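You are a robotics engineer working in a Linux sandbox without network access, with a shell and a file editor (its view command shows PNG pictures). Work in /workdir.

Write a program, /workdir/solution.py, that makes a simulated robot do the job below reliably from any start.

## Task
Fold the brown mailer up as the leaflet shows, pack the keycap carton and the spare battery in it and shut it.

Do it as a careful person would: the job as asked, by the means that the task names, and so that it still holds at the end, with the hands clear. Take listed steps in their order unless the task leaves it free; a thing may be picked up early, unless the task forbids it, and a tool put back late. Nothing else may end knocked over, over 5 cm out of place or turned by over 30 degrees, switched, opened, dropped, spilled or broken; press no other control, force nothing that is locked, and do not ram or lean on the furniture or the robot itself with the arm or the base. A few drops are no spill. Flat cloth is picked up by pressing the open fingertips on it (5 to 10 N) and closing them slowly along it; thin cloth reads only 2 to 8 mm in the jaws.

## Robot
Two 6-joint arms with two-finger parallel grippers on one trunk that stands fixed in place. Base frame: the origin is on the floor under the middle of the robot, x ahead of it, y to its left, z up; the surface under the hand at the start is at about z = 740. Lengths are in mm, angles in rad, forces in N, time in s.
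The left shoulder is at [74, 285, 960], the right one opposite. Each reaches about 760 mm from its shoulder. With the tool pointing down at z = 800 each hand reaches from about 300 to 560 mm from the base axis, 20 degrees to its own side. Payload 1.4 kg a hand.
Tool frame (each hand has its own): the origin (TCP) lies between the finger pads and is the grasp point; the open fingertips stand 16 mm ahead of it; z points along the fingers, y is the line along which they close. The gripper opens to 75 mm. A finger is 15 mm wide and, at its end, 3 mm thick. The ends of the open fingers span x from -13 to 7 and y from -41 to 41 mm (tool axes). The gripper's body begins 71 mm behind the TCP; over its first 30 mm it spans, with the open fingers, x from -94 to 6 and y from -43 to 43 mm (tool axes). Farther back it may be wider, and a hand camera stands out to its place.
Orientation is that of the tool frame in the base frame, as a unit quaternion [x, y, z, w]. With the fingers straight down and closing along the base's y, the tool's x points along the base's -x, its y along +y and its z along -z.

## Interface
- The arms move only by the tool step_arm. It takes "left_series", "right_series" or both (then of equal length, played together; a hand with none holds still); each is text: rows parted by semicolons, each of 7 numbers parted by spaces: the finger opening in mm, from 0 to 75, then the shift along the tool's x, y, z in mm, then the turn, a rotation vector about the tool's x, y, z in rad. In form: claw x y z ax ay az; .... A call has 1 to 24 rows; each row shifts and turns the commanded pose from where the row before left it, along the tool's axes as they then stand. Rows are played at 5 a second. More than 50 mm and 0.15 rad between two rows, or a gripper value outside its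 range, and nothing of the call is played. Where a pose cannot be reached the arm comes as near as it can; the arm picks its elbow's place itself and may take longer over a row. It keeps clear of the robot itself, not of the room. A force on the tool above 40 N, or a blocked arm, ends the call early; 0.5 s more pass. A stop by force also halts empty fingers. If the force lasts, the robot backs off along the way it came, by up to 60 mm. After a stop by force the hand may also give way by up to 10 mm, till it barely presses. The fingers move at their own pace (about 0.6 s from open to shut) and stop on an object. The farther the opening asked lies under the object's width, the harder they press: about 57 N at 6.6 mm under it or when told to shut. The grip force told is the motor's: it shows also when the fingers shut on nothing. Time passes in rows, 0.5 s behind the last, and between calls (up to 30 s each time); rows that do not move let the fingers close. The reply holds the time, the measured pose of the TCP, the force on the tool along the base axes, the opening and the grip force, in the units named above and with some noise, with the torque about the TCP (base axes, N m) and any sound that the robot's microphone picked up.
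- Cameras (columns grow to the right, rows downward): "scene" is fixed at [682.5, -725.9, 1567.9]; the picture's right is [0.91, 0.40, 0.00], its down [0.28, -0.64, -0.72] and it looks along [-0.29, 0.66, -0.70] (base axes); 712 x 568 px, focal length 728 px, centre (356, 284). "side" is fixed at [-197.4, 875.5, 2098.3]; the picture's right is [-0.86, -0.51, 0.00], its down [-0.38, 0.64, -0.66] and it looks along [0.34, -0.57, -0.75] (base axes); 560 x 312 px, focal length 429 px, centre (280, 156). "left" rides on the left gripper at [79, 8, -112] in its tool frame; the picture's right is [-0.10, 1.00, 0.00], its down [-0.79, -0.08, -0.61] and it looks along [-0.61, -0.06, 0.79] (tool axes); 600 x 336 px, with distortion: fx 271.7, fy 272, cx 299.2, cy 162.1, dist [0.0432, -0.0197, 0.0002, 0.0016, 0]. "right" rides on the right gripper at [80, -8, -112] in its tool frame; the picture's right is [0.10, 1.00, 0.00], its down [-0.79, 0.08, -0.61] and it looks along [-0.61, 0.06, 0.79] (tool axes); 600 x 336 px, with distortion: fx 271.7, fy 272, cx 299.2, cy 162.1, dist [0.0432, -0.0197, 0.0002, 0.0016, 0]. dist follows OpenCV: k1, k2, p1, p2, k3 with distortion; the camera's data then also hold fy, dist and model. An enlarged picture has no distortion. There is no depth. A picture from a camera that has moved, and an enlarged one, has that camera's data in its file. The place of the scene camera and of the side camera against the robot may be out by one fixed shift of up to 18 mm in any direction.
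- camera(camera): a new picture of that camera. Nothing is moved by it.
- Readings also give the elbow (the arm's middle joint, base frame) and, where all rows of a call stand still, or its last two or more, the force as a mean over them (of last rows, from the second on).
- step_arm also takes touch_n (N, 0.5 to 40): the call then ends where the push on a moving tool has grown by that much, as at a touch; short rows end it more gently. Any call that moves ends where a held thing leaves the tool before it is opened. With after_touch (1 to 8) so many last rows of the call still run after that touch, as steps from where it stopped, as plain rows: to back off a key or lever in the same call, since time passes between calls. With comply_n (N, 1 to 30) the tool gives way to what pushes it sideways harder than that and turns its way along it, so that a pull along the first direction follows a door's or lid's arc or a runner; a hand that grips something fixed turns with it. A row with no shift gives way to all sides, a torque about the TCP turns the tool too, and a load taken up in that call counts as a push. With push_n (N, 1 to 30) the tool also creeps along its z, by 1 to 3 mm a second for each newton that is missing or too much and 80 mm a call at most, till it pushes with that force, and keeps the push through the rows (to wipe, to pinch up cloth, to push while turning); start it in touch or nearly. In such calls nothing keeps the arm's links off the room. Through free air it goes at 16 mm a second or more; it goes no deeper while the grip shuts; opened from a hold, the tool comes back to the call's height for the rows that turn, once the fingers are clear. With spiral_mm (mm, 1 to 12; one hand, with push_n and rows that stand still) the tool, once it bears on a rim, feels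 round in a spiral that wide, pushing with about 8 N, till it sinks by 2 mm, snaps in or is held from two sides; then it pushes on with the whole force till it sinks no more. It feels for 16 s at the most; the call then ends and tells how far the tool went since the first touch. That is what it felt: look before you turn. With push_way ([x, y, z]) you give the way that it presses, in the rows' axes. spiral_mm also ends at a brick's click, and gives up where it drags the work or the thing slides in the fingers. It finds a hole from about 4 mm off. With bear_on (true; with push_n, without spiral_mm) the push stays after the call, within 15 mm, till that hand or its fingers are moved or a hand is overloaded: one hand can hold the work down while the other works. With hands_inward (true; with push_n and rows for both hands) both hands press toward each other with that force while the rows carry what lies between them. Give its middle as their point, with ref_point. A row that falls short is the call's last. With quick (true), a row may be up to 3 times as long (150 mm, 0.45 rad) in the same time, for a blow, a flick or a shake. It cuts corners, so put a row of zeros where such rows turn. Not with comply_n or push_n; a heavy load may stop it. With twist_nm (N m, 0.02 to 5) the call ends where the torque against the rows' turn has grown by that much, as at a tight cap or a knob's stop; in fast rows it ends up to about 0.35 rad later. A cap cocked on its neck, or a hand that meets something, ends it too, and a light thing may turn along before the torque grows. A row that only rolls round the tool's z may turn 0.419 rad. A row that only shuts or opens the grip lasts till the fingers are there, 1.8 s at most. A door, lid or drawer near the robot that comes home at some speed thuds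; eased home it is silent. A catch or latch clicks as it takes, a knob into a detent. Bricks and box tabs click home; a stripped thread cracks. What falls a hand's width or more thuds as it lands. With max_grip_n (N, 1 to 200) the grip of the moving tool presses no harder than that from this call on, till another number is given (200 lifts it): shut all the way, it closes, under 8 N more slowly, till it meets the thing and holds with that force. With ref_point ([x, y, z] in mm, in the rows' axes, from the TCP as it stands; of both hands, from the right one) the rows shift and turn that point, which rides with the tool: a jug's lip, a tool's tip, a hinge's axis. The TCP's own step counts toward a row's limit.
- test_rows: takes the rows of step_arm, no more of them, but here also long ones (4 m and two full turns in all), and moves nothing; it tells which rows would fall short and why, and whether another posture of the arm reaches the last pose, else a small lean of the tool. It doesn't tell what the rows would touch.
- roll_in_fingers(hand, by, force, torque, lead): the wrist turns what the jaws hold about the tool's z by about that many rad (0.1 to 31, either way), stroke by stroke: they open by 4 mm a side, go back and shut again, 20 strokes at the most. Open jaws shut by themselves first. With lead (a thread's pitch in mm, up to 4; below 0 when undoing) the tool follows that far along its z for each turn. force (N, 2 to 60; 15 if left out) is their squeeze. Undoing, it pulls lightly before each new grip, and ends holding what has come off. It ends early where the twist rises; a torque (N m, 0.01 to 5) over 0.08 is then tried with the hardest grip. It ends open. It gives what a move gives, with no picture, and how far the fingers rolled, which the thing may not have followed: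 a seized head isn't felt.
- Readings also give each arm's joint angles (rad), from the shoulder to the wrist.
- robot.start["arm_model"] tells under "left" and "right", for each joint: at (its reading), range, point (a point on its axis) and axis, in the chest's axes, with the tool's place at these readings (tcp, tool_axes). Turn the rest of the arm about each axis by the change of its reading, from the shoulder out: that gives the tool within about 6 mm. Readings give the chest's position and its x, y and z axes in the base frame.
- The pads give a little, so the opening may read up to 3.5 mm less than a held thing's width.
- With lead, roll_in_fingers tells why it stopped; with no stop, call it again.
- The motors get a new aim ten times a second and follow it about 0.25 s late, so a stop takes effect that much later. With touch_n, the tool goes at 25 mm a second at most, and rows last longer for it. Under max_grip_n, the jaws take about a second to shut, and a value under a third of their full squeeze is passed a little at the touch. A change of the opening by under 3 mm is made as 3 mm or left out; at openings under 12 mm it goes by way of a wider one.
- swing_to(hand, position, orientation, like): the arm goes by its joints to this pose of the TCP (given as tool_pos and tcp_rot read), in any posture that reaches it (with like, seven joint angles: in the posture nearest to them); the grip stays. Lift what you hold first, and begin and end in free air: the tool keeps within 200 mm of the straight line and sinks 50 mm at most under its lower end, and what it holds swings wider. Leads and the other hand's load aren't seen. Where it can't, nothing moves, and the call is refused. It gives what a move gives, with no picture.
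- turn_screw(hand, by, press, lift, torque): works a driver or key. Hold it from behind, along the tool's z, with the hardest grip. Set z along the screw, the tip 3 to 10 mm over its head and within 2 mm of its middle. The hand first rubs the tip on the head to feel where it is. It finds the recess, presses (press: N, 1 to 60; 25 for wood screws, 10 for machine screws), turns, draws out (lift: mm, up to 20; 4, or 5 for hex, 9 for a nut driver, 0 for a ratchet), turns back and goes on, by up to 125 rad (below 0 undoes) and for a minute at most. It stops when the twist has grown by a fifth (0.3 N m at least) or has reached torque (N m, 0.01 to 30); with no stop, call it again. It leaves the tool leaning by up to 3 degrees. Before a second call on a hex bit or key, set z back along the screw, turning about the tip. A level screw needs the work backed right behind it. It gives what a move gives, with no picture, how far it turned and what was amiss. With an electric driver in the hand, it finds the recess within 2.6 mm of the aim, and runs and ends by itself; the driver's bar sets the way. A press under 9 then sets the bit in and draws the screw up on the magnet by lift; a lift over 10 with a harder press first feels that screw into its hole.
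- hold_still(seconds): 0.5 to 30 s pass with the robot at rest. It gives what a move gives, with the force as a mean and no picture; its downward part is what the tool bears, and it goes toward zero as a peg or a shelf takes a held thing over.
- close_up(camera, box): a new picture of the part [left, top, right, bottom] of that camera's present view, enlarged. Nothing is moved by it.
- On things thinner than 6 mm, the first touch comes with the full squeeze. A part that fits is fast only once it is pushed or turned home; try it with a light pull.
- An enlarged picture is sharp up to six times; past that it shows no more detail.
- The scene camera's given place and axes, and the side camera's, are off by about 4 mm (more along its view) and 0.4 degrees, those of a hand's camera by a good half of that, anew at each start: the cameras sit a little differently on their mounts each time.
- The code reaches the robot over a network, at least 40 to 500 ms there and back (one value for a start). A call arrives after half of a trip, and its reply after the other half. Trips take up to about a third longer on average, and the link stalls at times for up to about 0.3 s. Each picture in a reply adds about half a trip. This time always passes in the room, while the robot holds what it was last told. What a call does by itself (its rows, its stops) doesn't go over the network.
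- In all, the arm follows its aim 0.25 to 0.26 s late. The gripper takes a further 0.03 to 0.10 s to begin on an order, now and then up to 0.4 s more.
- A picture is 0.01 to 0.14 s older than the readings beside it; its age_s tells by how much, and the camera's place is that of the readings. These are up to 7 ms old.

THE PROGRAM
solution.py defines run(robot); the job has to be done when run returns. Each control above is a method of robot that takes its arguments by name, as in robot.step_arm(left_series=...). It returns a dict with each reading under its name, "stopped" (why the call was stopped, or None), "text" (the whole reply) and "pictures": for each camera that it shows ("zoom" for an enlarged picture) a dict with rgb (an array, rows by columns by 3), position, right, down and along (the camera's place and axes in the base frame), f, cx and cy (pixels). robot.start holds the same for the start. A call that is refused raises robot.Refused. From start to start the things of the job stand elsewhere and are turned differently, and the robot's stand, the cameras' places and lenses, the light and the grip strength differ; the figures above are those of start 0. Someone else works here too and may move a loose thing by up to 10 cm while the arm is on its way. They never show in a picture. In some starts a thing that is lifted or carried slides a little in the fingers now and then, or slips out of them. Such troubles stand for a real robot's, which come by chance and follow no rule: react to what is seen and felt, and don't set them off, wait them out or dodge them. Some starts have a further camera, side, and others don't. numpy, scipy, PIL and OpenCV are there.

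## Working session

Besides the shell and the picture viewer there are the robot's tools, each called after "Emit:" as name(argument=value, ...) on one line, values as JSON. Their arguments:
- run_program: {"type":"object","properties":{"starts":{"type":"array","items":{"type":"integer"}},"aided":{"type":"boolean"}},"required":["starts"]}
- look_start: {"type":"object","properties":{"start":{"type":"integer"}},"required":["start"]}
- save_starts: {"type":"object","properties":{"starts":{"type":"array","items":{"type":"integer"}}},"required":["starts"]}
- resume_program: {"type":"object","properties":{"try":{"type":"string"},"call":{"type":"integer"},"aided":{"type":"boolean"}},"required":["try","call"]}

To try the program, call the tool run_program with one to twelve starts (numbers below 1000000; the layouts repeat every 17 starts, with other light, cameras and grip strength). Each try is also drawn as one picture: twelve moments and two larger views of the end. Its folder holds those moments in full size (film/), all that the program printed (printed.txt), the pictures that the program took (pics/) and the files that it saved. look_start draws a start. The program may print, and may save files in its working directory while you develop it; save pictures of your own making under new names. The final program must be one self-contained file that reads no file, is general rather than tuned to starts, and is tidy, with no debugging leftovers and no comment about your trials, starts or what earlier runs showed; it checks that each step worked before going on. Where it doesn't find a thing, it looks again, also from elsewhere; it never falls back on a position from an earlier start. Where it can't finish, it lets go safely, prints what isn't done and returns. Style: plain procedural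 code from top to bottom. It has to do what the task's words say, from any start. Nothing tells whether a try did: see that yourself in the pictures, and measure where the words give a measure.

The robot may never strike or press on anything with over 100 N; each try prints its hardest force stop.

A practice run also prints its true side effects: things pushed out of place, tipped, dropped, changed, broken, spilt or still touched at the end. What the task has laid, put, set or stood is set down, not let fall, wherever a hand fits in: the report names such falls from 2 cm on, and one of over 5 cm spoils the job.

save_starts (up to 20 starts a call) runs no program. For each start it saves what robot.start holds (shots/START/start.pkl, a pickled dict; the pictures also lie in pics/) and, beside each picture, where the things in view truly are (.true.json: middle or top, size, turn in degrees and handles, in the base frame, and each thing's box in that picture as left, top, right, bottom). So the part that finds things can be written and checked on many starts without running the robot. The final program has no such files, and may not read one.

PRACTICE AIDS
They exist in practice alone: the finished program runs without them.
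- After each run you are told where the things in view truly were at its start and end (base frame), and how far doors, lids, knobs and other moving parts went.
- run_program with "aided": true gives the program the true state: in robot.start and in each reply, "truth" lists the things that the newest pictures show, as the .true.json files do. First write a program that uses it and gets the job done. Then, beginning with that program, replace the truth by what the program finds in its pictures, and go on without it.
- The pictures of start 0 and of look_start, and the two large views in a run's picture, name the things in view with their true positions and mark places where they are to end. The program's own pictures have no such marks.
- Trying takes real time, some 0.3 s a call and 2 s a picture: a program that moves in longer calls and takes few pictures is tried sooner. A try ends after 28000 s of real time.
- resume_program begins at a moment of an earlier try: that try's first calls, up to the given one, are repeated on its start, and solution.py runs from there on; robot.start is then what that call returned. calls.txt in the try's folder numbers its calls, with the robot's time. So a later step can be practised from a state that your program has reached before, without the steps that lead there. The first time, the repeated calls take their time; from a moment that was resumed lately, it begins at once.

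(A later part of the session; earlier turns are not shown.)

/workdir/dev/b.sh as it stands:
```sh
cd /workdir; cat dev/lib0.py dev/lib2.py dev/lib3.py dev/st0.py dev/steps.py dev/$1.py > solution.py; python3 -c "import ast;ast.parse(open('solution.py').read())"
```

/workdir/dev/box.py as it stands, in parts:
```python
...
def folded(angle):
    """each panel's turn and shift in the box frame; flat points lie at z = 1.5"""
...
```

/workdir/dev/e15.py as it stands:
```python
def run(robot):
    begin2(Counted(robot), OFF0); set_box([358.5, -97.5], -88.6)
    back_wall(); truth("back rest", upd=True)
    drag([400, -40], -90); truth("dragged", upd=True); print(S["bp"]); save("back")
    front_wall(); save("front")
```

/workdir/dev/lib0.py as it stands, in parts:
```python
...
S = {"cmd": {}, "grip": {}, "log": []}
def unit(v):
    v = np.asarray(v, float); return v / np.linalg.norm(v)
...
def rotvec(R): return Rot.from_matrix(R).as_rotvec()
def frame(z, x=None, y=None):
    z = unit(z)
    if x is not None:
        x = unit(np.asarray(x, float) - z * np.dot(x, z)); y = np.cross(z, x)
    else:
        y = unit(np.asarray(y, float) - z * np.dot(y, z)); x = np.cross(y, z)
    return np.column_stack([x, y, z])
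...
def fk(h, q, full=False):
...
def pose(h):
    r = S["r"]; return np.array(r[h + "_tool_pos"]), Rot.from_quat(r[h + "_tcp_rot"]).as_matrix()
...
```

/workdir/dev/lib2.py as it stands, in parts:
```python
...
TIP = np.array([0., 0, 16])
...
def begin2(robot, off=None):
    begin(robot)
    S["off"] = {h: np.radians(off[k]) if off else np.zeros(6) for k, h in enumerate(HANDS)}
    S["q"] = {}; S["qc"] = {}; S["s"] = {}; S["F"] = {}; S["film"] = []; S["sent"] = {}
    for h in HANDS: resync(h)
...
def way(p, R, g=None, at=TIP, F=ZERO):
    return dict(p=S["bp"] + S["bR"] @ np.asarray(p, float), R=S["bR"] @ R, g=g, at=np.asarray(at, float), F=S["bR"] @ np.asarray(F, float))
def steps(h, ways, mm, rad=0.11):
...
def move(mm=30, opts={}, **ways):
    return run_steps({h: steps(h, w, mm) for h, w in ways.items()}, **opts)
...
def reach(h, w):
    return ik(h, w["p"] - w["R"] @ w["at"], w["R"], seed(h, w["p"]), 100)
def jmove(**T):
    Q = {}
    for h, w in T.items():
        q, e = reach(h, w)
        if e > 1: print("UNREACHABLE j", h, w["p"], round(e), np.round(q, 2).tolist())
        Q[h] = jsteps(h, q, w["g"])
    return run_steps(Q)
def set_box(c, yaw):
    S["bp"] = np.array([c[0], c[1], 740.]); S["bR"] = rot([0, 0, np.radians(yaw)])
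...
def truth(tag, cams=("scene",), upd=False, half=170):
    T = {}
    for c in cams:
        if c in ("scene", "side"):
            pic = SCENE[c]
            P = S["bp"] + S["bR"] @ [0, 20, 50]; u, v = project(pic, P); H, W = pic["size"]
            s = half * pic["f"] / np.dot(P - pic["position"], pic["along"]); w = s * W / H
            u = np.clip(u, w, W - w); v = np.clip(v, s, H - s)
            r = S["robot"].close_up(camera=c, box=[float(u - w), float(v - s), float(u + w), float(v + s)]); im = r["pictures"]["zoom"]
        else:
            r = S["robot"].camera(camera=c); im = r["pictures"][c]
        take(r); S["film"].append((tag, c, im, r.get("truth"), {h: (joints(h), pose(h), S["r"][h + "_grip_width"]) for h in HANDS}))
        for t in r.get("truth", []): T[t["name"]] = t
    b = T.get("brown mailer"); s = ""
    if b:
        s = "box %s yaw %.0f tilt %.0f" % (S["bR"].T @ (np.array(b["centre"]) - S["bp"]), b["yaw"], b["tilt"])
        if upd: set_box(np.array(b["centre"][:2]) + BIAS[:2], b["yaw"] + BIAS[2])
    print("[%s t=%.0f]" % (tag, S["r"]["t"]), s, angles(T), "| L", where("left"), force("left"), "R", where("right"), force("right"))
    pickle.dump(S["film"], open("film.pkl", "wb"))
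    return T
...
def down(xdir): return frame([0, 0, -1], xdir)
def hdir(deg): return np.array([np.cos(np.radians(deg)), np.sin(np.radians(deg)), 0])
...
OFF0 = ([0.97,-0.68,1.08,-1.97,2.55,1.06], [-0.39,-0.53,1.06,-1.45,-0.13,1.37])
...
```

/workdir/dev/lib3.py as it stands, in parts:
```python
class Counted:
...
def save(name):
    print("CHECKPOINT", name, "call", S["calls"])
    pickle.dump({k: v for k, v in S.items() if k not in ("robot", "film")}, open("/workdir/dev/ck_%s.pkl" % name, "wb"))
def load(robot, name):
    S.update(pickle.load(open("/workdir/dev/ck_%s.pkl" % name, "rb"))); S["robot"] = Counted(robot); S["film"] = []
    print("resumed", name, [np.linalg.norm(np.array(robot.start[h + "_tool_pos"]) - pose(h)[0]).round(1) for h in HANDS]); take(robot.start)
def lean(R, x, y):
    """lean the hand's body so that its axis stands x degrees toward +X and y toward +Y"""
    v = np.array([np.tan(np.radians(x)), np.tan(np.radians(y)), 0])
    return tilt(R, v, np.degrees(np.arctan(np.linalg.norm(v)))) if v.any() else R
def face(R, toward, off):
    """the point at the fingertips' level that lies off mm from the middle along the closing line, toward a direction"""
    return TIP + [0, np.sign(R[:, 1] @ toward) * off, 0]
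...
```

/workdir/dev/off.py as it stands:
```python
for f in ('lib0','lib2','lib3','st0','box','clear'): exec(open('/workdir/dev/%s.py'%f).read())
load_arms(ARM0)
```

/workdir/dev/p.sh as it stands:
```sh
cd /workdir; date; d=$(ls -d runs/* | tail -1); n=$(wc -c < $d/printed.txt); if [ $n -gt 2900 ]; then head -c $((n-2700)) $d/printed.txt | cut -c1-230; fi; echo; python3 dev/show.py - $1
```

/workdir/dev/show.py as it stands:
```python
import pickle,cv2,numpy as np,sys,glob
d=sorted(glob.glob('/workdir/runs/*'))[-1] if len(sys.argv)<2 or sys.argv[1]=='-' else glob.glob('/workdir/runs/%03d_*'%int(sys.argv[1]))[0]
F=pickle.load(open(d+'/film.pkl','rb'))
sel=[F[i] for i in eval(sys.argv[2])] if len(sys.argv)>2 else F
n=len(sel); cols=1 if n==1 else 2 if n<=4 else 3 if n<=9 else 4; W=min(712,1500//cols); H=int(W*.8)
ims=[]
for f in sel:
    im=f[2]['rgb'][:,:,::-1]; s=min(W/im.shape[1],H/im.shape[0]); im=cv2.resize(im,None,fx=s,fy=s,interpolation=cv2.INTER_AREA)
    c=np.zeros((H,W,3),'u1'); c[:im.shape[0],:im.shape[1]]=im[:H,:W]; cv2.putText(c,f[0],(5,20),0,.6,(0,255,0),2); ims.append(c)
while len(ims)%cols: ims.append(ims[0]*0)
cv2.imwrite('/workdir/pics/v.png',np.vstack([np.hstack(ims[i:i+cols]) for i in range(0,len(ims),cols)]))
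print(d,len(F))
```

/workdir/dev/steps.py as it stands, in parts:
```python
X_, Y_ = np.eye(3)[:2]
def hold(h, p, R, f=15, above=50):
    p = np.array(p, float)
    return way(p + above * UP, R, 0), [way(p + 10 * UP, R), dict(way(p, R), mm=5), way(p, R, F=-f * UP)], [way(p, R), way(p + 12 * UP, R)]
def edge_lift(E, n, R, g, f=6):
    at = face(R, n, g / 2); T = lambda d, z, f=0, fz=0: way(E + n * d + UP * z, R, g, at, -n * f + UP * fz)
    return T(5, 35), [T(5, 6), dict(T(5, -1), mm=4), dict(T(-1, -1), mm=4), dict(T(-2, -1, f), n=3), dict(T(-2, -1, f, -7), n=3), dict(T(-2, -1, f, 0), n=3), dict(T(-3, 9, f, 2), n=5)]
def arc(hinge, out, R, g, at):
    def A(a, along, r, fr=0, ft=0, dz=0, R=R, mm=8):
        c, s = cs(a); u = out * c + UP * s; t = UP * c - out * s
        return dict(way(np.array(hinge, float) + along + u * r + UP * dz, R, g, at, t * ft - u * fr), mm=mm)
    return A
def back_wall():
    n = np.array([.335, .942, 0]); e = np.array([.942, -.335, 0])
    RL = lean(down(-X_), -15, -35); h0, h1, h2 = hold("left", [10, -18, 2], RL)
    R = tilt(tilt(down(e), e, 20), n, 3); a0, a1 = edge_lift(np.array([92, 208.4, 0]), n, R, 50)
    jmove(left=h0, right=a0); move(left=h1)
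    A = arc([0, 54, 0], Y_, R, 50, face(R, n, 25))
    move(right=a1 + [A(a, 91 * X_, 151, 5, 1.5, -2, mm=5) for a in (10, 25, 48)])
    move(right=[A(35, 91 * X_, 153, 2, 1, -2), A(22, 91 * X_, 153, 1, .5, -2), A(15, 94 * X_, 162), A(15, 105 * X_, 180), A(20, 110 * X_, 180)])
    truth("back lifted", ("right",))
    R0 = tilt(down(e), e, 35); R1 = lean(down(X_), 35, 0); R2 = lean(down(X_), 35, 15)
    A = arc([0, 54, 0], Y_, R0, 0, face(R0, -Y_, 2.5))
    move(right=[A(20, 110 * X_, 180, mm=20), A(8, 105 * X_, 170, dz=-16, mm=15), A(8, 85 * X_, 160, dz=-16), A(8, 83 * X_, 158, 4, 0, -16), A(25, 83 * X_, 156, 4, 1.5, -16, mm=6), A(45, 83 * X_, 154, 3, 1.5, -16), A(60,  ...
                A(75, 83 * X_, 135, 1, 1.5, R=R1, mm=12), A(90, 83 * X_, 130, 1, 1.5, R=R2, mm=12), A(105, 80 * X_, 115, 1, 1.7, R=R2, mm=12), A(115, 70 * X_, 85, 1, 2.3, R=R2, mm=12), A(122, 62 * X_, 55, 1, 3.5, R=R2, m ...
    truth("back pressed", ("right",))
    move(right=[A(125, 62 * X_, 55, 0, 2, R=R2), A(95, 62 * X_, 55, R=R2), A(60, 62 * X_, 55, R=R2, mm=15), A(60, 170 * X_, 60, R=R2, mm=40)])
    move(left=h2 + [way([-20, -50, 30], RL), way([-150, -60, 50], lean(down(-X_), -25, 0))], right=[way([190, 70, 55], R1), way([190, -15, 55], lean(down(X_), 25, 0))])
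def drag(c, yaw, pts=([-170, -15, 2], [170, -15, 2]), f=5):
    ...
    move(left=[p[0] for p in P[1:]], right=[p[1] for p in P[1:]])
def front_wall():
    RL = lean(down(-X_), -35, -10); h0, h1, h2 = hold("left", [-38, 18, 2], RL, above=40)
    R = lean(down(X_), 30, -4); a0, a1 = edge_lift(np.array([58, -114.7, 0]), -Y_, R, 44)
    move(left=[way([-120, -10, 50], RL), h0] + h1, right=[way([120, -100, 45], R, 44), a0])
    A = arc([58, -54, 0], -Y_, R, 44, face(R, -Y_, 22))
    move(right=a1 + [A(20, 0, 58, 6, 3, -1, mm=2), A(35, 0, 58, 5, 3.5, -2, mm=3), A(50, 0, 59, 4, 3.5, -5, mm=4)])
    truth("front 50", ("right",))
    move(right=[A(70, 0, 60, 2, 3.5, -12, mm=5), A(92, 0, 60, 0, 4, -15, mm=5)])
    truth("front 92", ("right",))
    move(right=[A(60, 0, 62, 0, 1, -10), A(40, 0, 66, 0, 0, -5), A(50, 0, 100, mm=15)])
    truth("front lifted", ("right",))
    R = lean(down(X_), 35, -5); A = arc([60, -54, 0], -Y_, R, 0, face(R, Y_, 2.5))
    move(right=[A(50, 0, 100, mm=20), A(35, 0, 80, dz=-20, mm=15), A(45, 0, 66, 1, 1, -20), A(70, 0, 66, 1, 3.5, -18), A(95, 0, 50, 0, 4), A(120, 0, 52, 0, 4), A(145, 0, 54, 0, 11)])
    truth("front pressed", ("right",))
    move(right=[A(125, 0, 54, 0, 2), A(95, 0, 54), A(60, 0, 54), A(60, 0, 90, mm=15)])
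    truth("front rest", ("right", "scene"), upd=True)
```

View /workdir/pics/v.png

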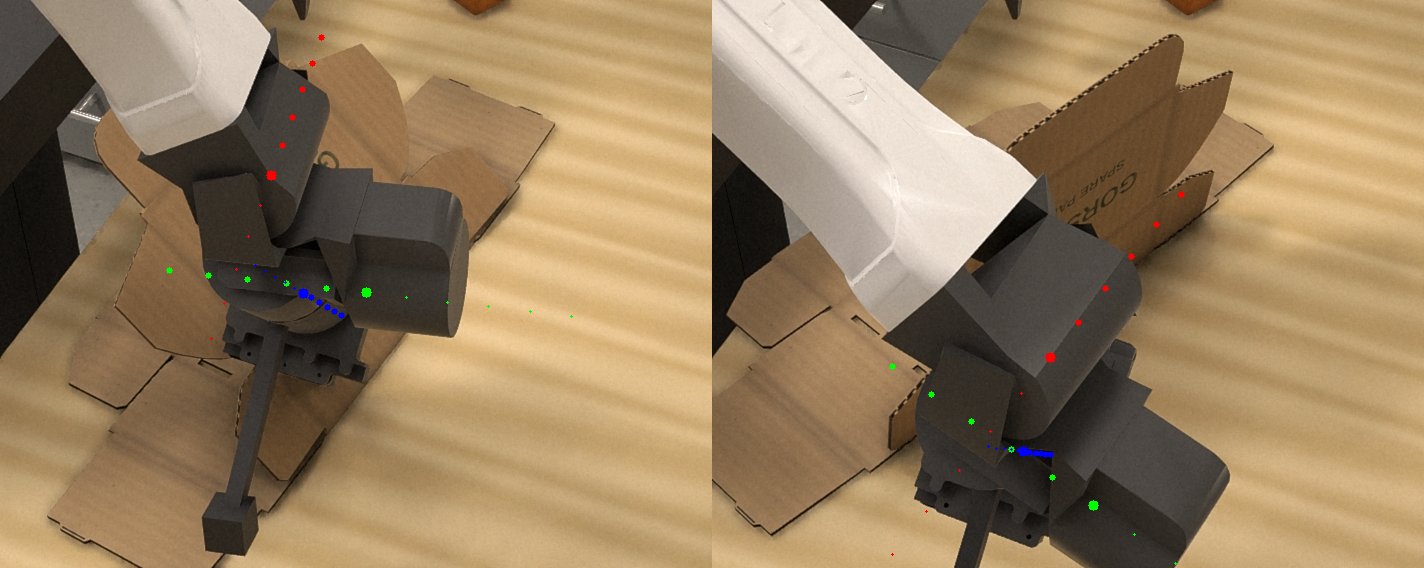

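```bash
cd /workdir && cat > dev/clear.py <<'E'
import cv2, itertools
from functools import lru_cache
from scipy.spatial import cKDTree
def grid(a, b, s=5): return np.linspace(a, b, max(2, int(abs(b - a) / s) + 1))
@lru_cache(None)
def hand_pts(h, g):
    P = []
    for b in grid(0, 87, 4):
        t = min(24, 2.5 + .167 * b if b < 27 else 7 + .4 * (b - 27))
        for x in grid(max(-94, -6 - .93 * b - max(0, b - 47) * .4), 6.5, 6):
            for y in (g / 2, g / 2 + t): P += [(x, y, 16 - b), (x, -y, 16 - b)]
    for x in grid(-94, 6, 8):
        for y in grid(-43, 43, 8): P += [(x, y, -71), (x, y, -101)]
    for z in grid(-101, -195, 10):
        for a in grid(0, 6.1, .35): P.append((-44.5 + 33 * np.cos(a), 33 * np.sin(a), z))
    c = np.array([79, 8 if h == "left" else -8, -112.]); al = np.array([-.61, 0, .79]); dn = np.array([-.79, 0, -.61])
    for a in (-13, 0, 13):
        for b in (-13, 0, 13):
            for d in (-28, -14, 0): P.append(c + a * dn + [0, b, 0] + d * al)
    for t in grid(0, 1, .08):
        for y in (-6, 6): P.append(np.array([-10, y, -115]) * (1 - t) + (c - 20 * al + [0, y, 0]) * t)
    return np.array(P, float)
def cyl(a, b, r):
    R = frame(b - a, [.3, .5, .1]); t = np.linspace(0, 2 * np.pi, 16, endpoint=False); ring = r * (np.outer(np.cos(t), R[:, 0]) + np.outer(np.sin(t), R[:, 1]))
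    return np.vstack([a + (b - a) * s + ring for s in grid(0, 1, 12 / np.linalg.norm(b - a))] + [a + ring / 2, b + ring / 2])
def arm_pts(h, q, g):
    p, R, pts, axs = fk(h, q, True); P = hand_pts(h, g); w = p + R @ [-44.5, 0, -166]; d = unit(pts[4] - w)
    A = [P @ R.T + p, cyl(w - 40 * d, w + 90 * d, 33), cyl(pts[3] - 35 * axs[3], pts[3] + 35 * axs[3], 33), cyl(pts[3], w + 30 * d, 30), cyl(pts[3], pts[2], 42)]
    X = np.vstack(A); back = np.r_[16 - P[:, 2], np.full(len(X) - len(P), 300)]
    return X, back
FLAT = {}
for n, (_, _, _, o) in PANELS.items():
    o = np.array(o, "f4"); lo, hi = o.min(0), o.max(0)
    FLAT[n] = np.array([(x, y, 1.5) for x in grid(lo[0], hi[0], 3) for y in grid(lo[1], hi[1], 3) if cv2.pointPolygonTest(o, (float(x), float(y)), True) > -.5])
_T = {}
def scene_tree(angles):
    key = repr(angles)
    if key not in _T:
        P = []; N = []
        for angle in angles if isinstance(angles, list) else [angles]:
            T = folded(angle)
            for n in PANELS:
                if abs(T[n][0][2, 2] - 1) + abs(T[n][1][2]) > .01: P.append(FLAT[n] @ T[n][0].T + T[n][1]); N += [n] * len(P[-1])
        _T[key] = (cKDTree(np.vstack(P)) if P else None, np.array(N))
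    return _T[key]
def check(h, angles, p, R, g, at, free=25):
    q, e = reach(h, way(p, R, g, at)); lim = S["arm"][h]["lim"]; Xw, back = arm_pts(h, q, g); X = (Xw - S["bp"]) @ S["bR"]
    tree, N = scene_tree(angles); near = {}
    if tree:
        d, i = tree.query(X[back > free], distance_upper_bound=40); ok = np.isfinite(d)
        for n in set(N[i[ok]]): near[n] = d[ok][N[i[ok]] == n].min() - 1.5
    low = Xw[Xw[:, 2] < 915]
    return dict(e=e, q=q, lim=np.minimum(q - lim[:, 0], lim[:, 1] - q).min(), z=X[back > 80, 2].min(), near=near, xmin=low[:, 0].min() if len(low) else 999, X=X)
def text(h, c): return "%s e%.0f lim%.2f q3=%.2f z%.0f x%.0f " % (h[0], c["e"], c["lim"], c["q"][2], c["z"], c["xmin"]) + " ".join("%s:%.0f" % (n, v) for n, v in sorted(c["near"].items(), key=lambda t: t[1]) if v < 16)
def gap(a, b): return cKDTree(a["X"]).query(b["X"], distance_upper_bound=150)[0].min()
def report(tag, angles, free=25, **H):
    C = {h: check(h, angles, *a, free) for h, a in H.items()}
    print(tag, "|", " | ".join(text(h, c) for h, c in C.items()), "| gap %.0f" % gap(*C.values()) if len(C) == 2 else "")
def search(tag, h, angles, p, g, toward, off, rolls, lx, ly, other=None, free=25, top=5, maxlean=45):
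    out = []
    for r, x, y in itertools.product(rolls, lx, ly):
        R = lean(down(hdir(r)), x, y)
        if -R[2, 2] < np.cos(np.radians(maxlean)): continue
        c = check(h, angles, p, R, g, face(R, toward, off), free); gp = gap(c, other) if other else 150
        sc = min([40, *c["near"].values(), c["z"] - 10, c["xmin"] - 170, c["lim"] * 100, 40 - 10 * c["e"], gp - 20])
        out.append((sc, r, x, y, text(h, c) + (" gap%.0f" % gp if other else "")))
    print(tag)
    for o in sorted(out, key=lambda o: -o[0])[:top]: print("   %.0f roll %d lean %d %d : %s" % o)
E
cat > dev/t1.py <<'E'
exec(open('/workdir/dev/off.py').read())
set_box([400, -20], -90)
A=[{'back':90,'front':90},{'back':90,'front':90,'fearL':90,'bearL':90,'outerL':90,'topL':90,'innerL':90}]
for p in ([-30,0,3],[-10,10,3],[-40,10,3]):
    search('hold %s'%p,'left',A,p,0,[0,1,0],0,(150,180,200,225,250),(-40,-30,-20,-10),(-30,-22,-15,-8),free=10,top=4)
A=[{'back':90,'front':a} for a in (90,115,140)]
for p in ([-40,20,3],[-30,30,3]):
    search('front %s'%p,'left',A,p,0,[0,1,0],0,(150,180,200,225,250),(-40,-30,-20,-10),(-30,-22,-15,-8),free=10,top=4)
E
time python3 dev/t1.py
```

```text
hold [-30, 0, 3]
   11 roll 180 lean -10 -15 : l e0 lim1.18 q3=1.73 z74 x305 front:11 tuck:16
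   8 roll 180 lean -20 -15 : l e0 lim1.17 q3=1.89 z70 x303 front:8 tuck:14
   3 roll 150 lean -10 -8 : l e0 lim0.76 q3=1.72 z78 x300 wingL:3 front:4 tuck:14
   3 roll 180 lean -10 -22 : l e0 lim1.22 q3=1.83 z66 x281 front:3
hold [-10, 10, 3]
   7 roll 200 lean -10 -22 : l e0 lim1.25 q3=1.67 z68 x305 front:7 lid:10 tuck:15
   6 roll 180 lean -10 -15 : l e0 lim1.12 q3=1.60 z74 x315 tuck:6 front:10
   6 roll 200 lean -20 -22 : l e0 lim1.22 q3=1.84 z67 x308 front:6 lid:10 tuck:13
   5 roll 180 lean -10 -22 : l e0 lim1.27 q3=1.71 z66 x291 front:5
hold [-40, 10, 3]
   7 roll 200 lean -10 -22 : l e0 lim1.26 q3=1.80 z68 x305 front:7 lid:10 tuck:13
   5 roll 180 lean -10 -22 : l e0 lim1.21 q3=1.84 z66 x291 front:5
   5 roll 200 lean -20 -22 : l e0 lim1.11 q3=1.94 z67 x307 innerL:5 front:6 topL:8 lid:10 tuck:11
   4 roll 180 lean -10 -15 : l e0 lim1.18 q3=1.73 z74 x315 tuck:4 front:10
front [-40, 20, 3]
   1 roll 180 lean -20 -15 : l e0 lim1.20 q3=1.84 z70 x323 front:1 tuck:1 wingL:12 lid:12
   0 roll 180 lean -10 -15 : l e0 lim1.16 q3=1.68 z74 x324 tuck:0 front:1 lid:13
   0 roll 200 lean -10 -22 : l e0 lim1.30 q3=1.76 z68 x315 lid:0 front:0 tuck:2
   -0 roll 150 lean -20 -8 : l e0 lim0.68 q3=1.83 z71 x320 front:-0 tuck:1 wingL:3 lid:4 fearL:15
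front [-30, 30, 3]
   3 roll 180 lean -10 -22 : l e0 lim1.25 q3=1.72 z66 x311 front:3 tuck:8 lid:15
   1 roll 180 lean -20 -22 : l e0 lim1.18 q3=1.88 z62 x312 front:1 tuck:6 lid:13
   1 roll 150 lean -40 -15 : l e0 lim0.69 q3=2.10 z45 x317 fearL:1 front:1 lid:2 tuck:3 wingL:8 back:14
   0 roll 150 lean -30 -15 : l e0 lim0.69 q3=2.00 z56 x313 front:0 tuck:2 lid:4 fearL:7 wingL:11 back:16
real	0m6.213s
user	0m6.192s
sys	0m0.092s
```

```bash
cd /workdir && cat > dev/t1.py <<'E'
exec(open('/workdir/dev/off.py').read())
set_box([358.5, -97.5], -88.6)
R2=lean(down([1,0,0]),35,15); P=([62,14,33],R2,0,TIP)
for p,l in (([10,-18,3],(-15,-35)),([-20,-18,3],(-25,-22)),([-25,-18,3],(-30,-15)),([-20,-25,3],(-30,-15))):
    RL=lean(down([-1,0,0]),*l); print(p,l)
    for bw in (90,100,110,120):
        if min([9,*check('left',{'back':bw},p,RL,0,TIP)['near'].values()])<1: print(' touches at',bw); break
    for L in (-20,-30,-40,-50,-60): report(' L%d'%L,{'back':142,'lid':L},left=(p,RL,0,TIP),right=P)
E
time python3 dev/t1.py
```

```text
[10, -18, 3] (-15, -35)
 L-20 | l e0 lim1.08 q3=1.63 z47 x191 lid:-1 tuck:-1 wingR:3 | r e0 lim0.63 q3=1.84 z75 x352 wingR:12 | gap 34
 L-30 | l e0 lim1.08 q3=1.63 z47 x191 wingR:10 lid:10 tuck:15 | r e0 lim0.63 q3=1.84 z75 x352 wingR:10 lid:14 | gap 34
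 L-40 | l e0 lim1.08 q3=1.63 z47 x191  | r e0 lim0.63 q3=1.84 z75 x352 wingR:-0 lid:8 tuck:10 | gap 34
 L-50 | l e0 lim1.08 q3=1.63 z47 x191  | r e0 lim0.63 q3=1.84 z75 x352 wingR:-1 tuck:-1 lid:0 | gap 34
 L-60 | l e0 lim1.08 q3=1.63 z47 x191  | r e0 lim0.63 q3=1.84 z75 x352 lid:-1 wingR:-1 tuck:-1 | gap 34
[-20, -18, 3] (-25, -22)
 touches at 110
 L-20 | l e0 lim1.16 q3=1.89 z60 x226 lid:-1 tuck:-1 wingL:10 | r e0 lim0.63 q3=1.84 z75 x352 wingR:12 | gap 28
 L-30 | l e0 lim1.16 q3=1.89 z60 x226 tuck:-1 lid:-1 | r e0 lim0.63 q3=1.84 z75 x352 wingR:10 lid:14 | gap 28
 L-40 | l e0 lim1.16 q3=1.89 z60 x226 lid:0 tuck:1 | r e0 lim0.63 q3=1.84 z75 x352 wingR:-0 lid:8 tuck:10 | gap 28
 L-50 | l e0 lim1.16 q3=1.89 z60 x226 lid:10 | r e0 lim0.63 q3=1.84 z75 x352 wingR:-1 tuck:-1 lid:0 | gap 28
 L-60 | l e0 lim1.16 q3=1.89 z60 x226  | r e0 lim0.63 q3=1.84 z75 x352 lid:-1 wingR:-1 tuck:-1 | gap 28
[-25, -18, 3] (-30, -15)
 touches at 110
 L-20 | l e0 lim1.12 q3=1.94 z60 x246 lid:-1 tuck:-1 wingL:-0 | r e0 lim0.63 q3=1.84 z75 x352 wingR:12 | gap 29
 L-30 | l e0 lim1.12 q3=1.94 z60 x246 tuck:-1 lid:-1 wingL:0 | r e0 lim0.63 q3=1.84 z75 x352 wingR:10 lid:14 | gap 29
 L-40 | l e0 lim1.12 q3=1.94 z60 x246 lid:-1 tuck:-0 wingL:1 | r e0 lim0.63 q3=1.84 z75 x352 wingR:-0 lid:8 tuck:10 | gap 29
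 L-50 | l e0 lim1.12 q3=1.94 z60 x246 lid:-1 tuck:-0 wingL:4 | r e0 lim0.63 q3=1.84 z75 x352 wingR:-1 tuck:-1 lid:0 | gap 29
 L-60 | l e0 lim1.12 q3=1.94 z60 x246 wingL:6 lid:7 | r e0 lim0.63 q3=1.84 z75 x352 lid:-1 wingR:-1 tuck:-1 | gap 29
[-20, -25, 3] (-30, -15)
 touches at 110
 L-20 | l e0 lim1.12 q3=1.94 z60 x240 lid:-1 tuck:-1 wingL:-0 | r e0 lim0.63 q3=1.84 z75 x352 wingR:12 | gap 29
 L-30 | l e0 lim1.12 q3=1.94 z60 x240 lid:-1 tuck:-0 wingL:2 | r e0 lim0.63 q3=1.84 z75 x352 wingR:10 lid:14 | gap 29
 L-40 | l e0 lim1.12 q3=1.94 z60 x240 lid:-1 wingL:-0 tuck:-0 | r e0 lim0.63 q3=1.84 z75 x352 wingR:-0 lid:8 tuck:10 | gap 29
 L-50 | l e0 lim1.12 q3=1.94 z60 x240 tuck:5 lid:5 wingL:11 | r e0 lim0.63 q3=1.84 z75 x352 wingR:-1 tuck:-1 lid:0 | gap 29
 L-60 | l e0 lim1.12 q3=1.94 z60 x240 lid:13 | r e0 lim0.63 q3=1.84 z75 x352 lid:-1 wingR:-1 tuck:-1 | gap 29
real	0m1.266s
user	0m1.121s
sys	0m0.133s
```

```bash
cd /workdir && python3 - <<'E'
s=open('dev/steps.py').read()
s=s.replace('RL = lean(down(-X_), -15, -35); h0, h1, h2 = hold("left", [10, -18, 2], RL)','RL = lean(down(-X_), -20, -26); h0, h1, h2 = hold("left", [-8, -18, 2], RL)')
s=s.replace('R2 = lean(down(X_), 35, 15)','R2 = lean(down(X_), 35, 22)')
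s=s.replace('''for a in (10, 25, 48)])
''','''for a in (10, 25, 48)]); truth("back peak", ("right",))
''')
s=s.replace('way([-20, -50, 30], RL), way([-150','way([-30, -40, 30], RL), way([-150')
a=s.index('def front_wall'); s=s[:a]+'''def front_wall():
    RL = lean(down(-X_), -35, 0); h0, h1, h2 = hold("left", [-35, -10, 2], RL, above=40)
    R = lean(down(X_), 30, -4); a0, a1 = edge_lift(np.array([58, -114.7, 0]), -Y_, R, 44)
    move(left=[way([-120, -10, 50], RL), h0] + h1, right=[way([120, -100, 45], R, 44), a0])
    A = arc([58, -54, 0], -Y_, R, 44, face(R, -Y_, 22))
    move(right=a1 + [A(20, 0, 58, 6, 3, -1, mm=2), A(35, 0, 58, 5, 3.5, -2, mm=3), A(50, 0, 59, 4, 3.5, -5, mm=4)])
    truth("front 50", ("right",))
    move(right=[A(70, 0, 60, 2, 3.5, -12, mm=5), A(92, 0, 60, 0, 4, -15, mm=5)])
    truth("front 92", ("right",))
    move(right=[A(60, 0, 62, 0, 1, -10), A(40, 0, 66, 0, 0, -5), A(50, 0, 100, mm=15)])
    truth("front lifted", ("right",))
    RL = lean(down(-X_), -35, -5); h0, h1, h3 = hold("left", [-35, 18, 2], RL)
    R = lean(down(X_), 35, -5); A = arc([60, -54, 0], -Y_, R, 0, face(R, Y_, 2.5))
    move(left=h2 + h1, right=[A(50, 0, 100, mm=20), A(35, 0, 80, dz=-20, mm=15)])
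    move(right=[A(45, 0, 66, 1, 1, -20), A(70, 0, 66, 1, 3.5, -18), A(95, 0, 50, 0, 4), A(120, 0, 52, 0, 4), A(145, 0, 54, 0, 11)])
    truth("front pressed", ("right",))
    move(right=[A(125, 0, 54, 0, 2), A(95, 0, 54), A(60, 0, 54), A(60, 0, 90, mm=15)])
    truth("front rest", ("right", "scene"), upd=True)
'''
open('dev/steps.py','w').write(s)
s=open('dev/e15.py').read().replace('drag([400, -40], -90)','drag([418, -15], -90)')
open('dev/e15.py','w').write(s)
E
sh dev/b.sh e15
```

```text
(no output)
```

Emit:
run_program(starts=[0], aided=true)

```text
start 0: the program ran to its end; ended at 74 s after 31 calls; force stops 0; side effects: spares box is still touched; picture: runs/027_start0/film.png
truly, at the start (base frame, mm): brown mailer middle [357.0, -96.0, 741.0], turned -88.0 degrees; keycap carton middle [335.0, -398.0, 748.0], turned -5.0 degrees; brown mailer inside top [361.0, -96.0, 743.0], turned -88.0 degrees; spare battery middle [322.0, 237.0, 749.0], turned -27.0 degrees; brown mailer left front ear middle [271.0, 10.0, 741.0], turned to -0.0 degrees (shut 90.0, open 0.0); brown mailer left outer wall middle [354.0, 23.0, 741.0], turned to -0.0 degrees (shut 90.0, open 0.0); brown mailer left wall top middle [353.0, 56.0, 741.0], turned to 0.0 degrees (shut 90.0, open 0.0); brown mailer left inner wall middle [352.0, 90.0, 741.0], turned to 0.0 degrees (shut 90.0, open 0.0); brown mailer front wall middle [273.0, -99.0, 741.0], turned to 0.0 degrees (shut 90.0, open 0.0); brown mailer left back ear middle [437.0, 15.0, 741.0], turned to 0.0 degrees (shut 90.0, open 0.0); brown mailer back wall middle [442.0, -94.0, 741.0], turned to -0.0 degrees (shut 90.0, open 0.0); brown mailer right front ear middle [277.0, -207.0, 741.0], turned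 to -0.0 degrees (shut 90.0, open 0.0); brown mailer left lid wing middle [522.0, 8.0, 741.0], turned to 0.0 degrees (shut 90.0, open 0.0); brown mailer right outer wall middle [360.0, -215.0, 741.0], turned to -0.0 degrees (shut 90.0, open 0.0); brown mailer lid middle [524.0, -92.0, 741.0], turned to -0.0 degrees (shut 90.0, open 0.0); brown mailer right back ear middle [443.0, -203.0, 741.0], turned to 0.0 degrees (shut 90.0, open 0.0)
truly, at the end (base frame, mm): brown mailer middle [404.0, -40.0, 741.0], turned -88.0 degrees; keycap carton middle [335.0, -398.0, 748.0], turned -5.0 degrees; brown mailer inside top [408.0, -40.0, 743.0], turned -88.0 degrees; spare battery middle [322.0, 237.0, 749.0], turned -27.0 degrees; brown mailer back wall middle [469.0, -37.0, 770.0], turned to 68.0 degrees (shut 90.0, open 0.0); brown mailer left outer wall middle [399.0, 79.0, 742.0], turned to 0.1 degrees (shut 90.0, open 0.0); brown mailer left back ear middle [466.0, 72.0, 768.0], turned to -5.2 degrees (shut 90.0, open 0.0); brown mailer right front ear middle [325.0, -152.0, 742.0], turned to 0.0 degrees (shut 90.0, open 0.0); brown mailer front wall middle [320.0, -43.0, 742.0], turned to 0.0 degrees (shut 90.0, open 0.0); brown mailer left wall top middle [397.0, 113.0, 742.0], turned to -0.1 degrees (shut 90.0, open 0.0); brown mailer left front ear middle [316.0, 65.0, 742.0], turned to 0.1 degrees (shut 90.0, open 0.0); brown mailer lid middle [510.0, -35.0, 841.0], turned to -12.1 degrees (shut 90.0, open 0.0); brown mailer left lid wing middle [506.0, 64.0, 842.0], turned to 0.0 degrees (shut 90.0, open 0.0); brown mailer left inner wall middle [396.0, 146.0, 742.0], turned to 0.1 degrees (shut 90.0, open 0.0); brown mailer right outer wall middle [409.0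, -159.0, 742.0], turned to 0.2 degrees (shut 90.0, open 0.0); brown mailer right back ear middle [475.0, -145.0, 768.0], turned to -5.2 degrees (shut 90.0, open 0.0)
truly, parts that move: brown mailer left front ear turns from 90 (shut) to 0 (open) degrees: -0 at the start, -0 to 0.1 on the way, 0.1 at the end; brown mailer left outer wall turns from 90 (shut) to 0 (open) degrees: -0 at the start, -0 to 0.1 on the way, 0.1 at the end; brown mailer left wall top turns from 90 (shut) to 0 (open) degrees: 0 at the start, -0.1 to 0 on the way, -0.1 at the end; brown mailer left inner wall turns from 90 (shut) to 0 (open) degrees: 0 at the start, 0 to 0.2 on the way, 0.1 at the end; brown mailer front wall turns from 90 (shut) to 0 (open) degrees: 0 at the start, 0 to 0.1 on the way, 0 at the end; brown mailer left back ear turns from 90 (shut) to 0 (open) degrees: 0 at the start, -16.5 to 0 on the way, -5.2 at the end; brown mailer back wall turns from 90 (shut) to 0 (open) degrees: -0 at the start, -0 to 143.1 on the way, 68 at the end; brown mailer right front ear turns from 90 (shut) to 0 (open) degrees: -0 at the start, -0 to -0 on the way, 0 at the end
[back peak t=16] box [ 0.5 -1.5  1. ] yaw -89 tilt 0 BW=5 L=-2 | L [ -9.7 -20.5   4.4] [  0.7   0.8 -17.7] R [88.1 86.3 96.5] [-0.5 -0.2  1.3]
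[back lifted t=21] box [ 0.5 -1.5  1. ] yaw -89 tilt 0 BW=5 L=-2 | L [ -9.8 -20.4   4.4] [  0.7   0.8 -17.7] R [102.9 197.1  57.4] [0.  0.  1.3]
[back pressed t=33] box [ 0.5 -1.5  1. ] yaw -89 tilt 0 BW=143 LBE=-16 L=-34 RBE=-16 RLW=1 | L [-10.3 -20.    4.6] [  0.7   0.7 -18.1] R [69.5  1.2 38.5] [ -2.5  -6.  -13.1]
[back rest t=40] box [1.5 1.5 1. ] yaw -88 tilt 0 LBE=-5 RBE=-5 RLW=1 | L [-154.   -62.8   49.2] [-0.1 -0.2  0.9] R [185.8 -17.9  52.9] [ 0.5 -0.3  2.4]
[dragged t=45] box [ 24. -17.   1.] yaw -89 tilt 0 LBE=-5 RBE=-5 RLW=1 | L [-189.2   -0.5   52.1] [-1.4  0.1  1.4] R [147.7   0.4  52. ] [-0.4 -0.2 -0.9]
[402.5 -40.5 740. ]
CHECKPOINT back call 17
[front 50 t=57] box [-1.5  0.5  1. ] yaw -88 tilt 0 BW=68 LBE=-5 RBE=-5 | L [-39.2 -10.2   3.3] [  1.   -0.6 -15.1] R [ 51.4 -27.1  57.3] [ 0.6 -0.7  1.1]
[front 92 t=59] box [-1.5  0.5  1. ] yaw -88 tilt 0 BW=68 LBE=-5 L=-12 RBE=-5 RLW=1 | L [-39.2 -10.2   3.3] [  1.   -0.6 -15.1] R [55.2  4.4 57.9] [-0.1 -0.1  0.3]
[front lifted t=62] box [-1.5  0.5  1. ] yaw -88 tilt 0 BW=68 LBE=-5 L=-12 | L [-39.2 -10.2   3.3] [  1.   -0.6 -15.1] R [ 57.5 -97.8  76.5] [ 0.8 -0.3  2. ]
[front pressed t=70] box [-0.5  1.5  1. ] yaw -88 tilt 0 BW=68 LBE=-5 RBE=-5 RLW=1 | L [-37.9  15.    3.2] [  0.9  -0.1 -15.5] R [75.1 15.2 22.9] [-0.   0.1  0.4]
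[front rest t=74] box [-0.5  1.5  1. ] yaw -88 tilt 0 BW=68 LBE=-5 L=-12 RBE=-5 | L [-38.7  12.7   3.2] [  1.   -0.1 -15.7] R [  56.9 -105.9   76.1] [ 1.  -0.5  2. ]
CHECKPOINT front call 31
```

```bash
cd /workdir && sh dev/p.sh "[0,2,3,4,5,6]"
```

```text
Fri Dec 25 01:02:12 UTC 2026

/workdir/runs/027_start0 11
```

View /workdir/pics/v.png

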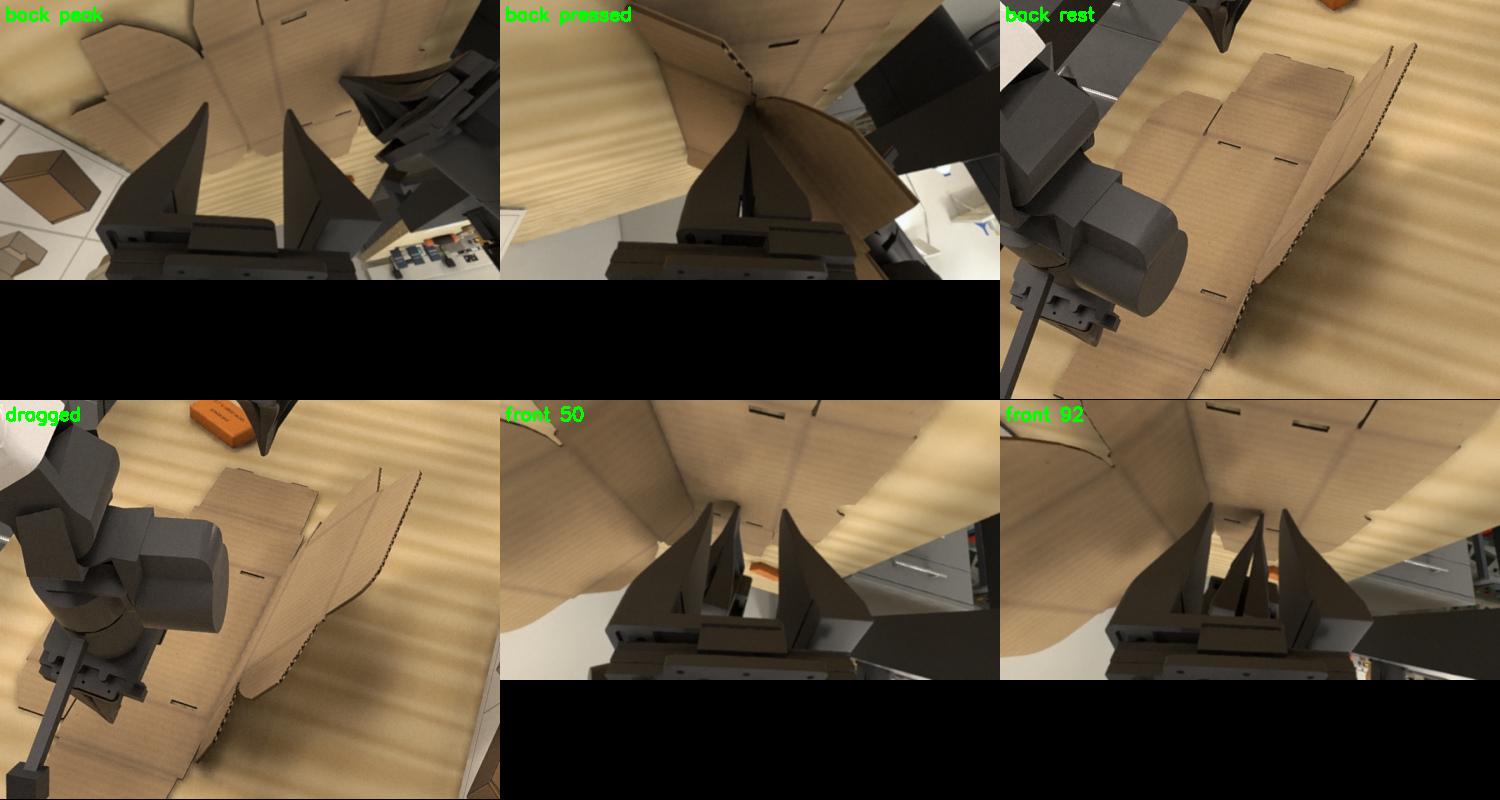

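```bash
cd /workdir && head -4 runs/025_start0/printed.txt | cut -c1-120; cat runs/027_start0/calls.txt | head -18 | tr '\n' ';'; python3 - <<'E'
import pickle
for f in pickle.load(open('/workdir/runs/027_start0/film.pkl','rb'))[2:6]:
    print(f[0],[(t['name'][13:],t.get('now')) for t in f[3]])
E
```

```text
resumed back2 [np.float64(0.0), np.float64(1.1)]
[first t=47] box [-0.5 -1.5  1. ] yaw -89 tilt 0 BW=86 LBE=-1 RBE=-1 RLW=2 TF=-1 | L [  7.3 -17.4   4.7] [  0.6   1.2 -1
[first t=52] box [-0.5 -1.5  1. ] yaw -89 tilt 0 BW=86 LBE=-1 RBE=-1 RLW=2 TF=-1 | L [  7.3 -17.4   4.7] [  0.6   1.2 -1
[push 5 1 t=56] box [-0.5 -1.5  1. ] yaw -89 tilt 0 BW=135 LBE=-1 L=-10 RBE=-1 RLW=1 | L [  7.3 -17.4   4.7] [  0.6   1.
1 4.0 s step_arm;2 6.3 s step_arm;3 11.8 s step_arm;4 16.2 s step_arm;5 16.3 s camera;6 20.8 s step_arm;7 20.9 s camera;8 26.5 s step_arm;9 32.0 s step_arm;10 33.2 s step_arm;11 33.3 s camera;12 36.6 s step_arm;13 39.8 s step_arm;14 39.9 s close_up;15 42.0 s step_arm;16 45.3 s step_arm;17 45.4 s close_up;18 48.7 s step_arm;back pressed [('', None), ('', None), ('inside', None), ('', None), ('right back ear', -16.5), ('right lid wing', 1.4), ('back wall', 143.1), ('front wall', 0.1), ('right outer wall', 0.0), ('lid', -34.2), ('right wall top', -0.0), ('left outer wall', 0.0), ('left lid wing', 0.0), ('left back ear', -16.5), ('left front ear', 0.0), ('right front ear', 0.0)]
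back rest [('', None), ('', None), ('inside', None), ('', None), ('right inner wall', -0.0), ('right wall top', -0.0), ('left front ear', 0.0), ('left wall top', -0.0), ('left inner wall', -0.0), ('left outer wall', 0.0), ('right outer wall', 0.1), ('right back ear', -5.2), ('right front ear', 0.0), ('left back ear', -5.2), ('right lid wing', 1.4), ('front wall', 0.1)]
dragged [('', None), ('', None), ('inside', None), ('', None), ('right wall top', -0.1), ('left inner wall', 0.1), ('right inner wall', 0.1), ('right outer wall', 0.0), ('left wall top', -0.1), ('right back ear', -5.2), ('left outer wall', 0.0), ('right front ear', 0.0), ('left back ear', -5.2), ('right lid wing', 1.3), ('left front ear', 0.1), ('left lid wing', 0.0)]
front 50 [('', None), ('', None), ('inside', None), ('', None), ('left outer wall', 0.1), ('back wall', 68.0), ('front wall', 0.0), ('right front ear', 0.0), ('right outer wall', 0.2), ('left front ear', 0.1), ('left back ear', -5.2), ('left wall top', -0.1), ('right wall top', -0.1), ('right back ear', -5.2), ('left inner wall', 0.1), ('right inner wall', 0.1)]
```

```bash
cd /workdir && python3 - <<'E'
s=open('dev/lib2.py').read()
s=s.replace('''print("[%s t=%.0f]" % (tag, S["r"]["t"]), s,''','''save(S.get("calls", 0))
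    print("[%s t=%.0f #%d]" % (tag, S["r"]["t"], S.get("calls", 0)), s,''')
open('dev/lib2.py','w').write(s)
s=open('dev/lib3.py').read()
s=s.replace('''    print("CHECKPOINT", name, "call", S["calls"])
''','').replace('open("/workdir/dev/ck_%s.pkl" % name, "wb")','open("ck_%s.pkl" % name, "wb")').replace('def load(robot, name):','def load(robot, run, name):').replace('open("/workdir/dev/ck_%s.pkl" % name, "rb")','open(__import__("glob").glob("/workdir/runs/%03d_*" % run)[0] + "/ck_%s.pkl" % name, "rb")')
s+='''def can(h, w):
    p0, R0 = pose(h); q, e = reach(h, w); p, R = fk(h, q); d = R0.T @ (p - p0); v = rotvec(R0.T @ R)
    t = S["robot"].test_rows(**{h + "_series": "%.1f %.2f %.2f %.2f %.4f %.4f %.4f" % (w["g"], *d, *v)})["text"]
    return t
'''
open('dev/lib3.py','w').write(s)
E
cat > dev/e16.py <<'E'
def run(robot):
    begin2(Counted(robot), OFF0)
    import re
    set_box([330, 200], -90); jmove(left=way([-200, 0, 100], down(-X_), 0), right=way([350, 0, 100], down(X_), 56))
    first = True
    for y in (-140, -45, 30):
        for l in ((0, -4), (30, -4), (35, -15)):
            out = []
            for x in (260, 240, 220, 200, 185, 170):
                set_box([x, y], -90); R = lean(down(X_), *l); t = can("right", way([0, 0, 0], R, 56, face(R, -Y_, 28)))
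                if first: print(t); first = False
                m = re.findall(r"short by ([\d.]+)", t); out.append("%d:%s" % (x, m[-1] if m else "ok"))
            print(y, l, " ".join(out))
    print(t)
E
sh dev/b.sh e16
```

```text
(no output)
```

Emit:
run_program(starts=[0], aided=true)

```text
start 0: the program ran to its end; ended at 10 s after 55 calls; force stops 0; side effects: none; picture: runs/028_start0/film.png
truly, at the start (base frame, mm): brown mailer middle [357.0, -96.0, 741.0], turned -88.0 degrees; keycap carton middle [335.0, -398.0, 748.0], turned -5.0 degrees; brown mailer inside top [361.0, -96.0, 743.0], turned -88.0 degrees; spare battery middle [322.0, 237.0, 749.0], turned -27.0 degrees; brown mailer left front ear middle [271.0, 10.0, 741.0], turned to -0.0 degrees (shut 90.0, open 0.0); brown mailer left outer wall middle [354.0, 23.0, 741.0], turned to -0.0 degrees (shut 90.0, open 0.0); brown mailer left wall top middle [353.0, 56.0, 741.0], turned to 0.0 degrees (shut 90.0, open 0.0); brown mailer left inner wall middle [352.0, 90.0, 741.0], turned to 0.0 degrees (shut 90.0, open 0.0); brown mailer front wall middle [273.0, -99.0, 741.0], turned to 0.0 degrees (shut 90.0, open 0.0); brown mailer left back ear middle [437.0, 15.0, 741.0], turned to 0.0 degrees (shut 90.0, open 0.0); brown mailer back wall middle [442.0, -94.0, 741.0], turned to -0.0 degrees (shut 90.0, open 0.0); brown mailer right front ear middle [277.0, -207.0, 741.0], turned to -0.0 degrees (shut 90.0, open 0.0); brown mailer left lid wing middle [522.0, 8.0, 741.0], turned to 0.0 degrees (shut 90.0, open 0.0); brown mailer right outer wall middle [360.0, -215.0, 741.0], turned to -0.0 degrees (shut 90.0, open 0.0); brown mailer lid middle [524.0,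 -92.0, 741.0], turned to -0.0 degrees (shut 90.0, open 0.0); brown mailer right back ear middle [443.0, -203.0, 741.0], turned to 0.0 degrees (shut 90.0, open 0.0)
truly, at the end (base frame, mm): brown mailer middle [357.0, -96.0, 741.0], turned -88.0 degrees; keycap carton middle [335.0, -398.0, 748.0], turned -5.0 degrees; brown mailer inside top [361.0, -96.0, 743.0], turned -88.0 degrees; spare battery middle [322.0, 237.0, 749.0], turned -27.0 degrees; brown mailer front wall middle [273.0, -99.0, 741.0], turned to 0.0 degrees (shut 90.0, open 0.0); brown mailer right front ear middle [277.0, -207.0, 741.0], turned to -0.0 degrees (shut 90.0, open 0.0); brown mailer right outer wall middle [360.0, -215.0, 741.0], turned to -0.0 degrees (shut 90.0, open 0.0); brown mailer right wall top middle [361.0, -249.0, 741.0], turned to 0.0 degrees (shut 90.0, open 0.0); brown mailer back wall middle [442.0, -94.0, 741.0], turned to -0.0 degrees (shut 90.0, open 0.0); brown mailer right back ear middle [443.0, -203.0, 741.0], turned to 0.0 degrees (shut 90.0, open 0.0); brown mailer right inner wall middle [362.0, -282.0, 741.0], turned to 0.0 degrees (shut 90.0, open 0.0); brown mailer left front ear middle [271.0, 10.0, 741.0], turned to -0.0 degrees (shut 90.0, open 0.0); brown mailer left outer wall middle [354.0, 23.0, 741.0], turned to -0.0 degrees (shut 90.0, open 0.0); brown mailer left back ear middle [437.0, 15.0, 741.0], turned to 0.0 degrees (shut 90.0, open 0.0); brown mailer left wall top middle [353.0, 56.0, 741.0], turned to 0.0 degrees (shut 90.0, open 0.0); brown mailer right lid wing middle [527.0, -191.0, 741.0], turned to 0.0 degrees (shut 90.0, open 0.0)
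truly, parts that move: brown mailer left front ear turns from 90 (shut) to 0 (open) degrees: -0 at the start, -0 to -0 on the way, -0 at the end; brown mailer left outer wall turns from 90 (shut) to 0 (open) degrees: -0 at the start, -0 to -0 on the way, -0 at the end; brown mailer left wall top turns from 90 (shut) to 0 (open) degrees: 0 at the start, 0 to 0 on the way, 0 at the end; brown mailer left inner wall turns from 90 (shut) to 0 (open) degrees: 0 at the start, 0 to 0 on the way, 0 at the end; brown mailer front wall turns from 90 (shut) to 0 (open) degrees: 0 at the start, 0 to 0 on the way, 0 at the end; brown mailer left back ear turns from 90 (shut) to 0 (open) degrees: 0 at the start, 0 to 0 on the way, 0 at the end; brown mailer back wall turns from 90 (shut) to 0 (open) degrees: -0 at the start, -0 to -0 on the way, -0 at the end; brown mailer right front ear turns from 90 (shut) to 0 (open) degrees: -0 at the start, -0 to -0 on the way, -0 at the end
every row is in reach
-140 (0, -4) 260:ok 240:ok 220:ok 200:ok 185:14.0 170:31.0
-140 (30, -4) 260:ok 240:ok 220:ok 200:ok 185:15.0 170:31.0
-140 (35, -15) 260:ok 240:ok 220:ok 200:16.0 185:31.0 170:31.0
-45 (0, -4) 260:ok 240:ok 220:ok 200:ok 185:19.0 170:38.0
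-45 (30, -4) 260:ok 240:ok 220:ok 200:ok 185:17.0 170:36.0
-45 (35, -15) 260:ok 240:ok 220:ok 200:21.0 185:37.0 170:51.0
30 (0, -4) 260:ok 240:ok 220:ok 200:ok 185:27.0 170:51.0
30 (30, -4) 260:ok 240:ok 220:ok 200:ok 185:26.0 170:49.0
30 (35, -15) 260:ok 240:ok 220:ok 200:27.0 185:47.0 170:65.0
right hand would fall short: row 1 (row 1: the arm would meet the robot's body; short by 65.0 mm and 0.175 rad; no clear posture reaches the last pose from here)
```

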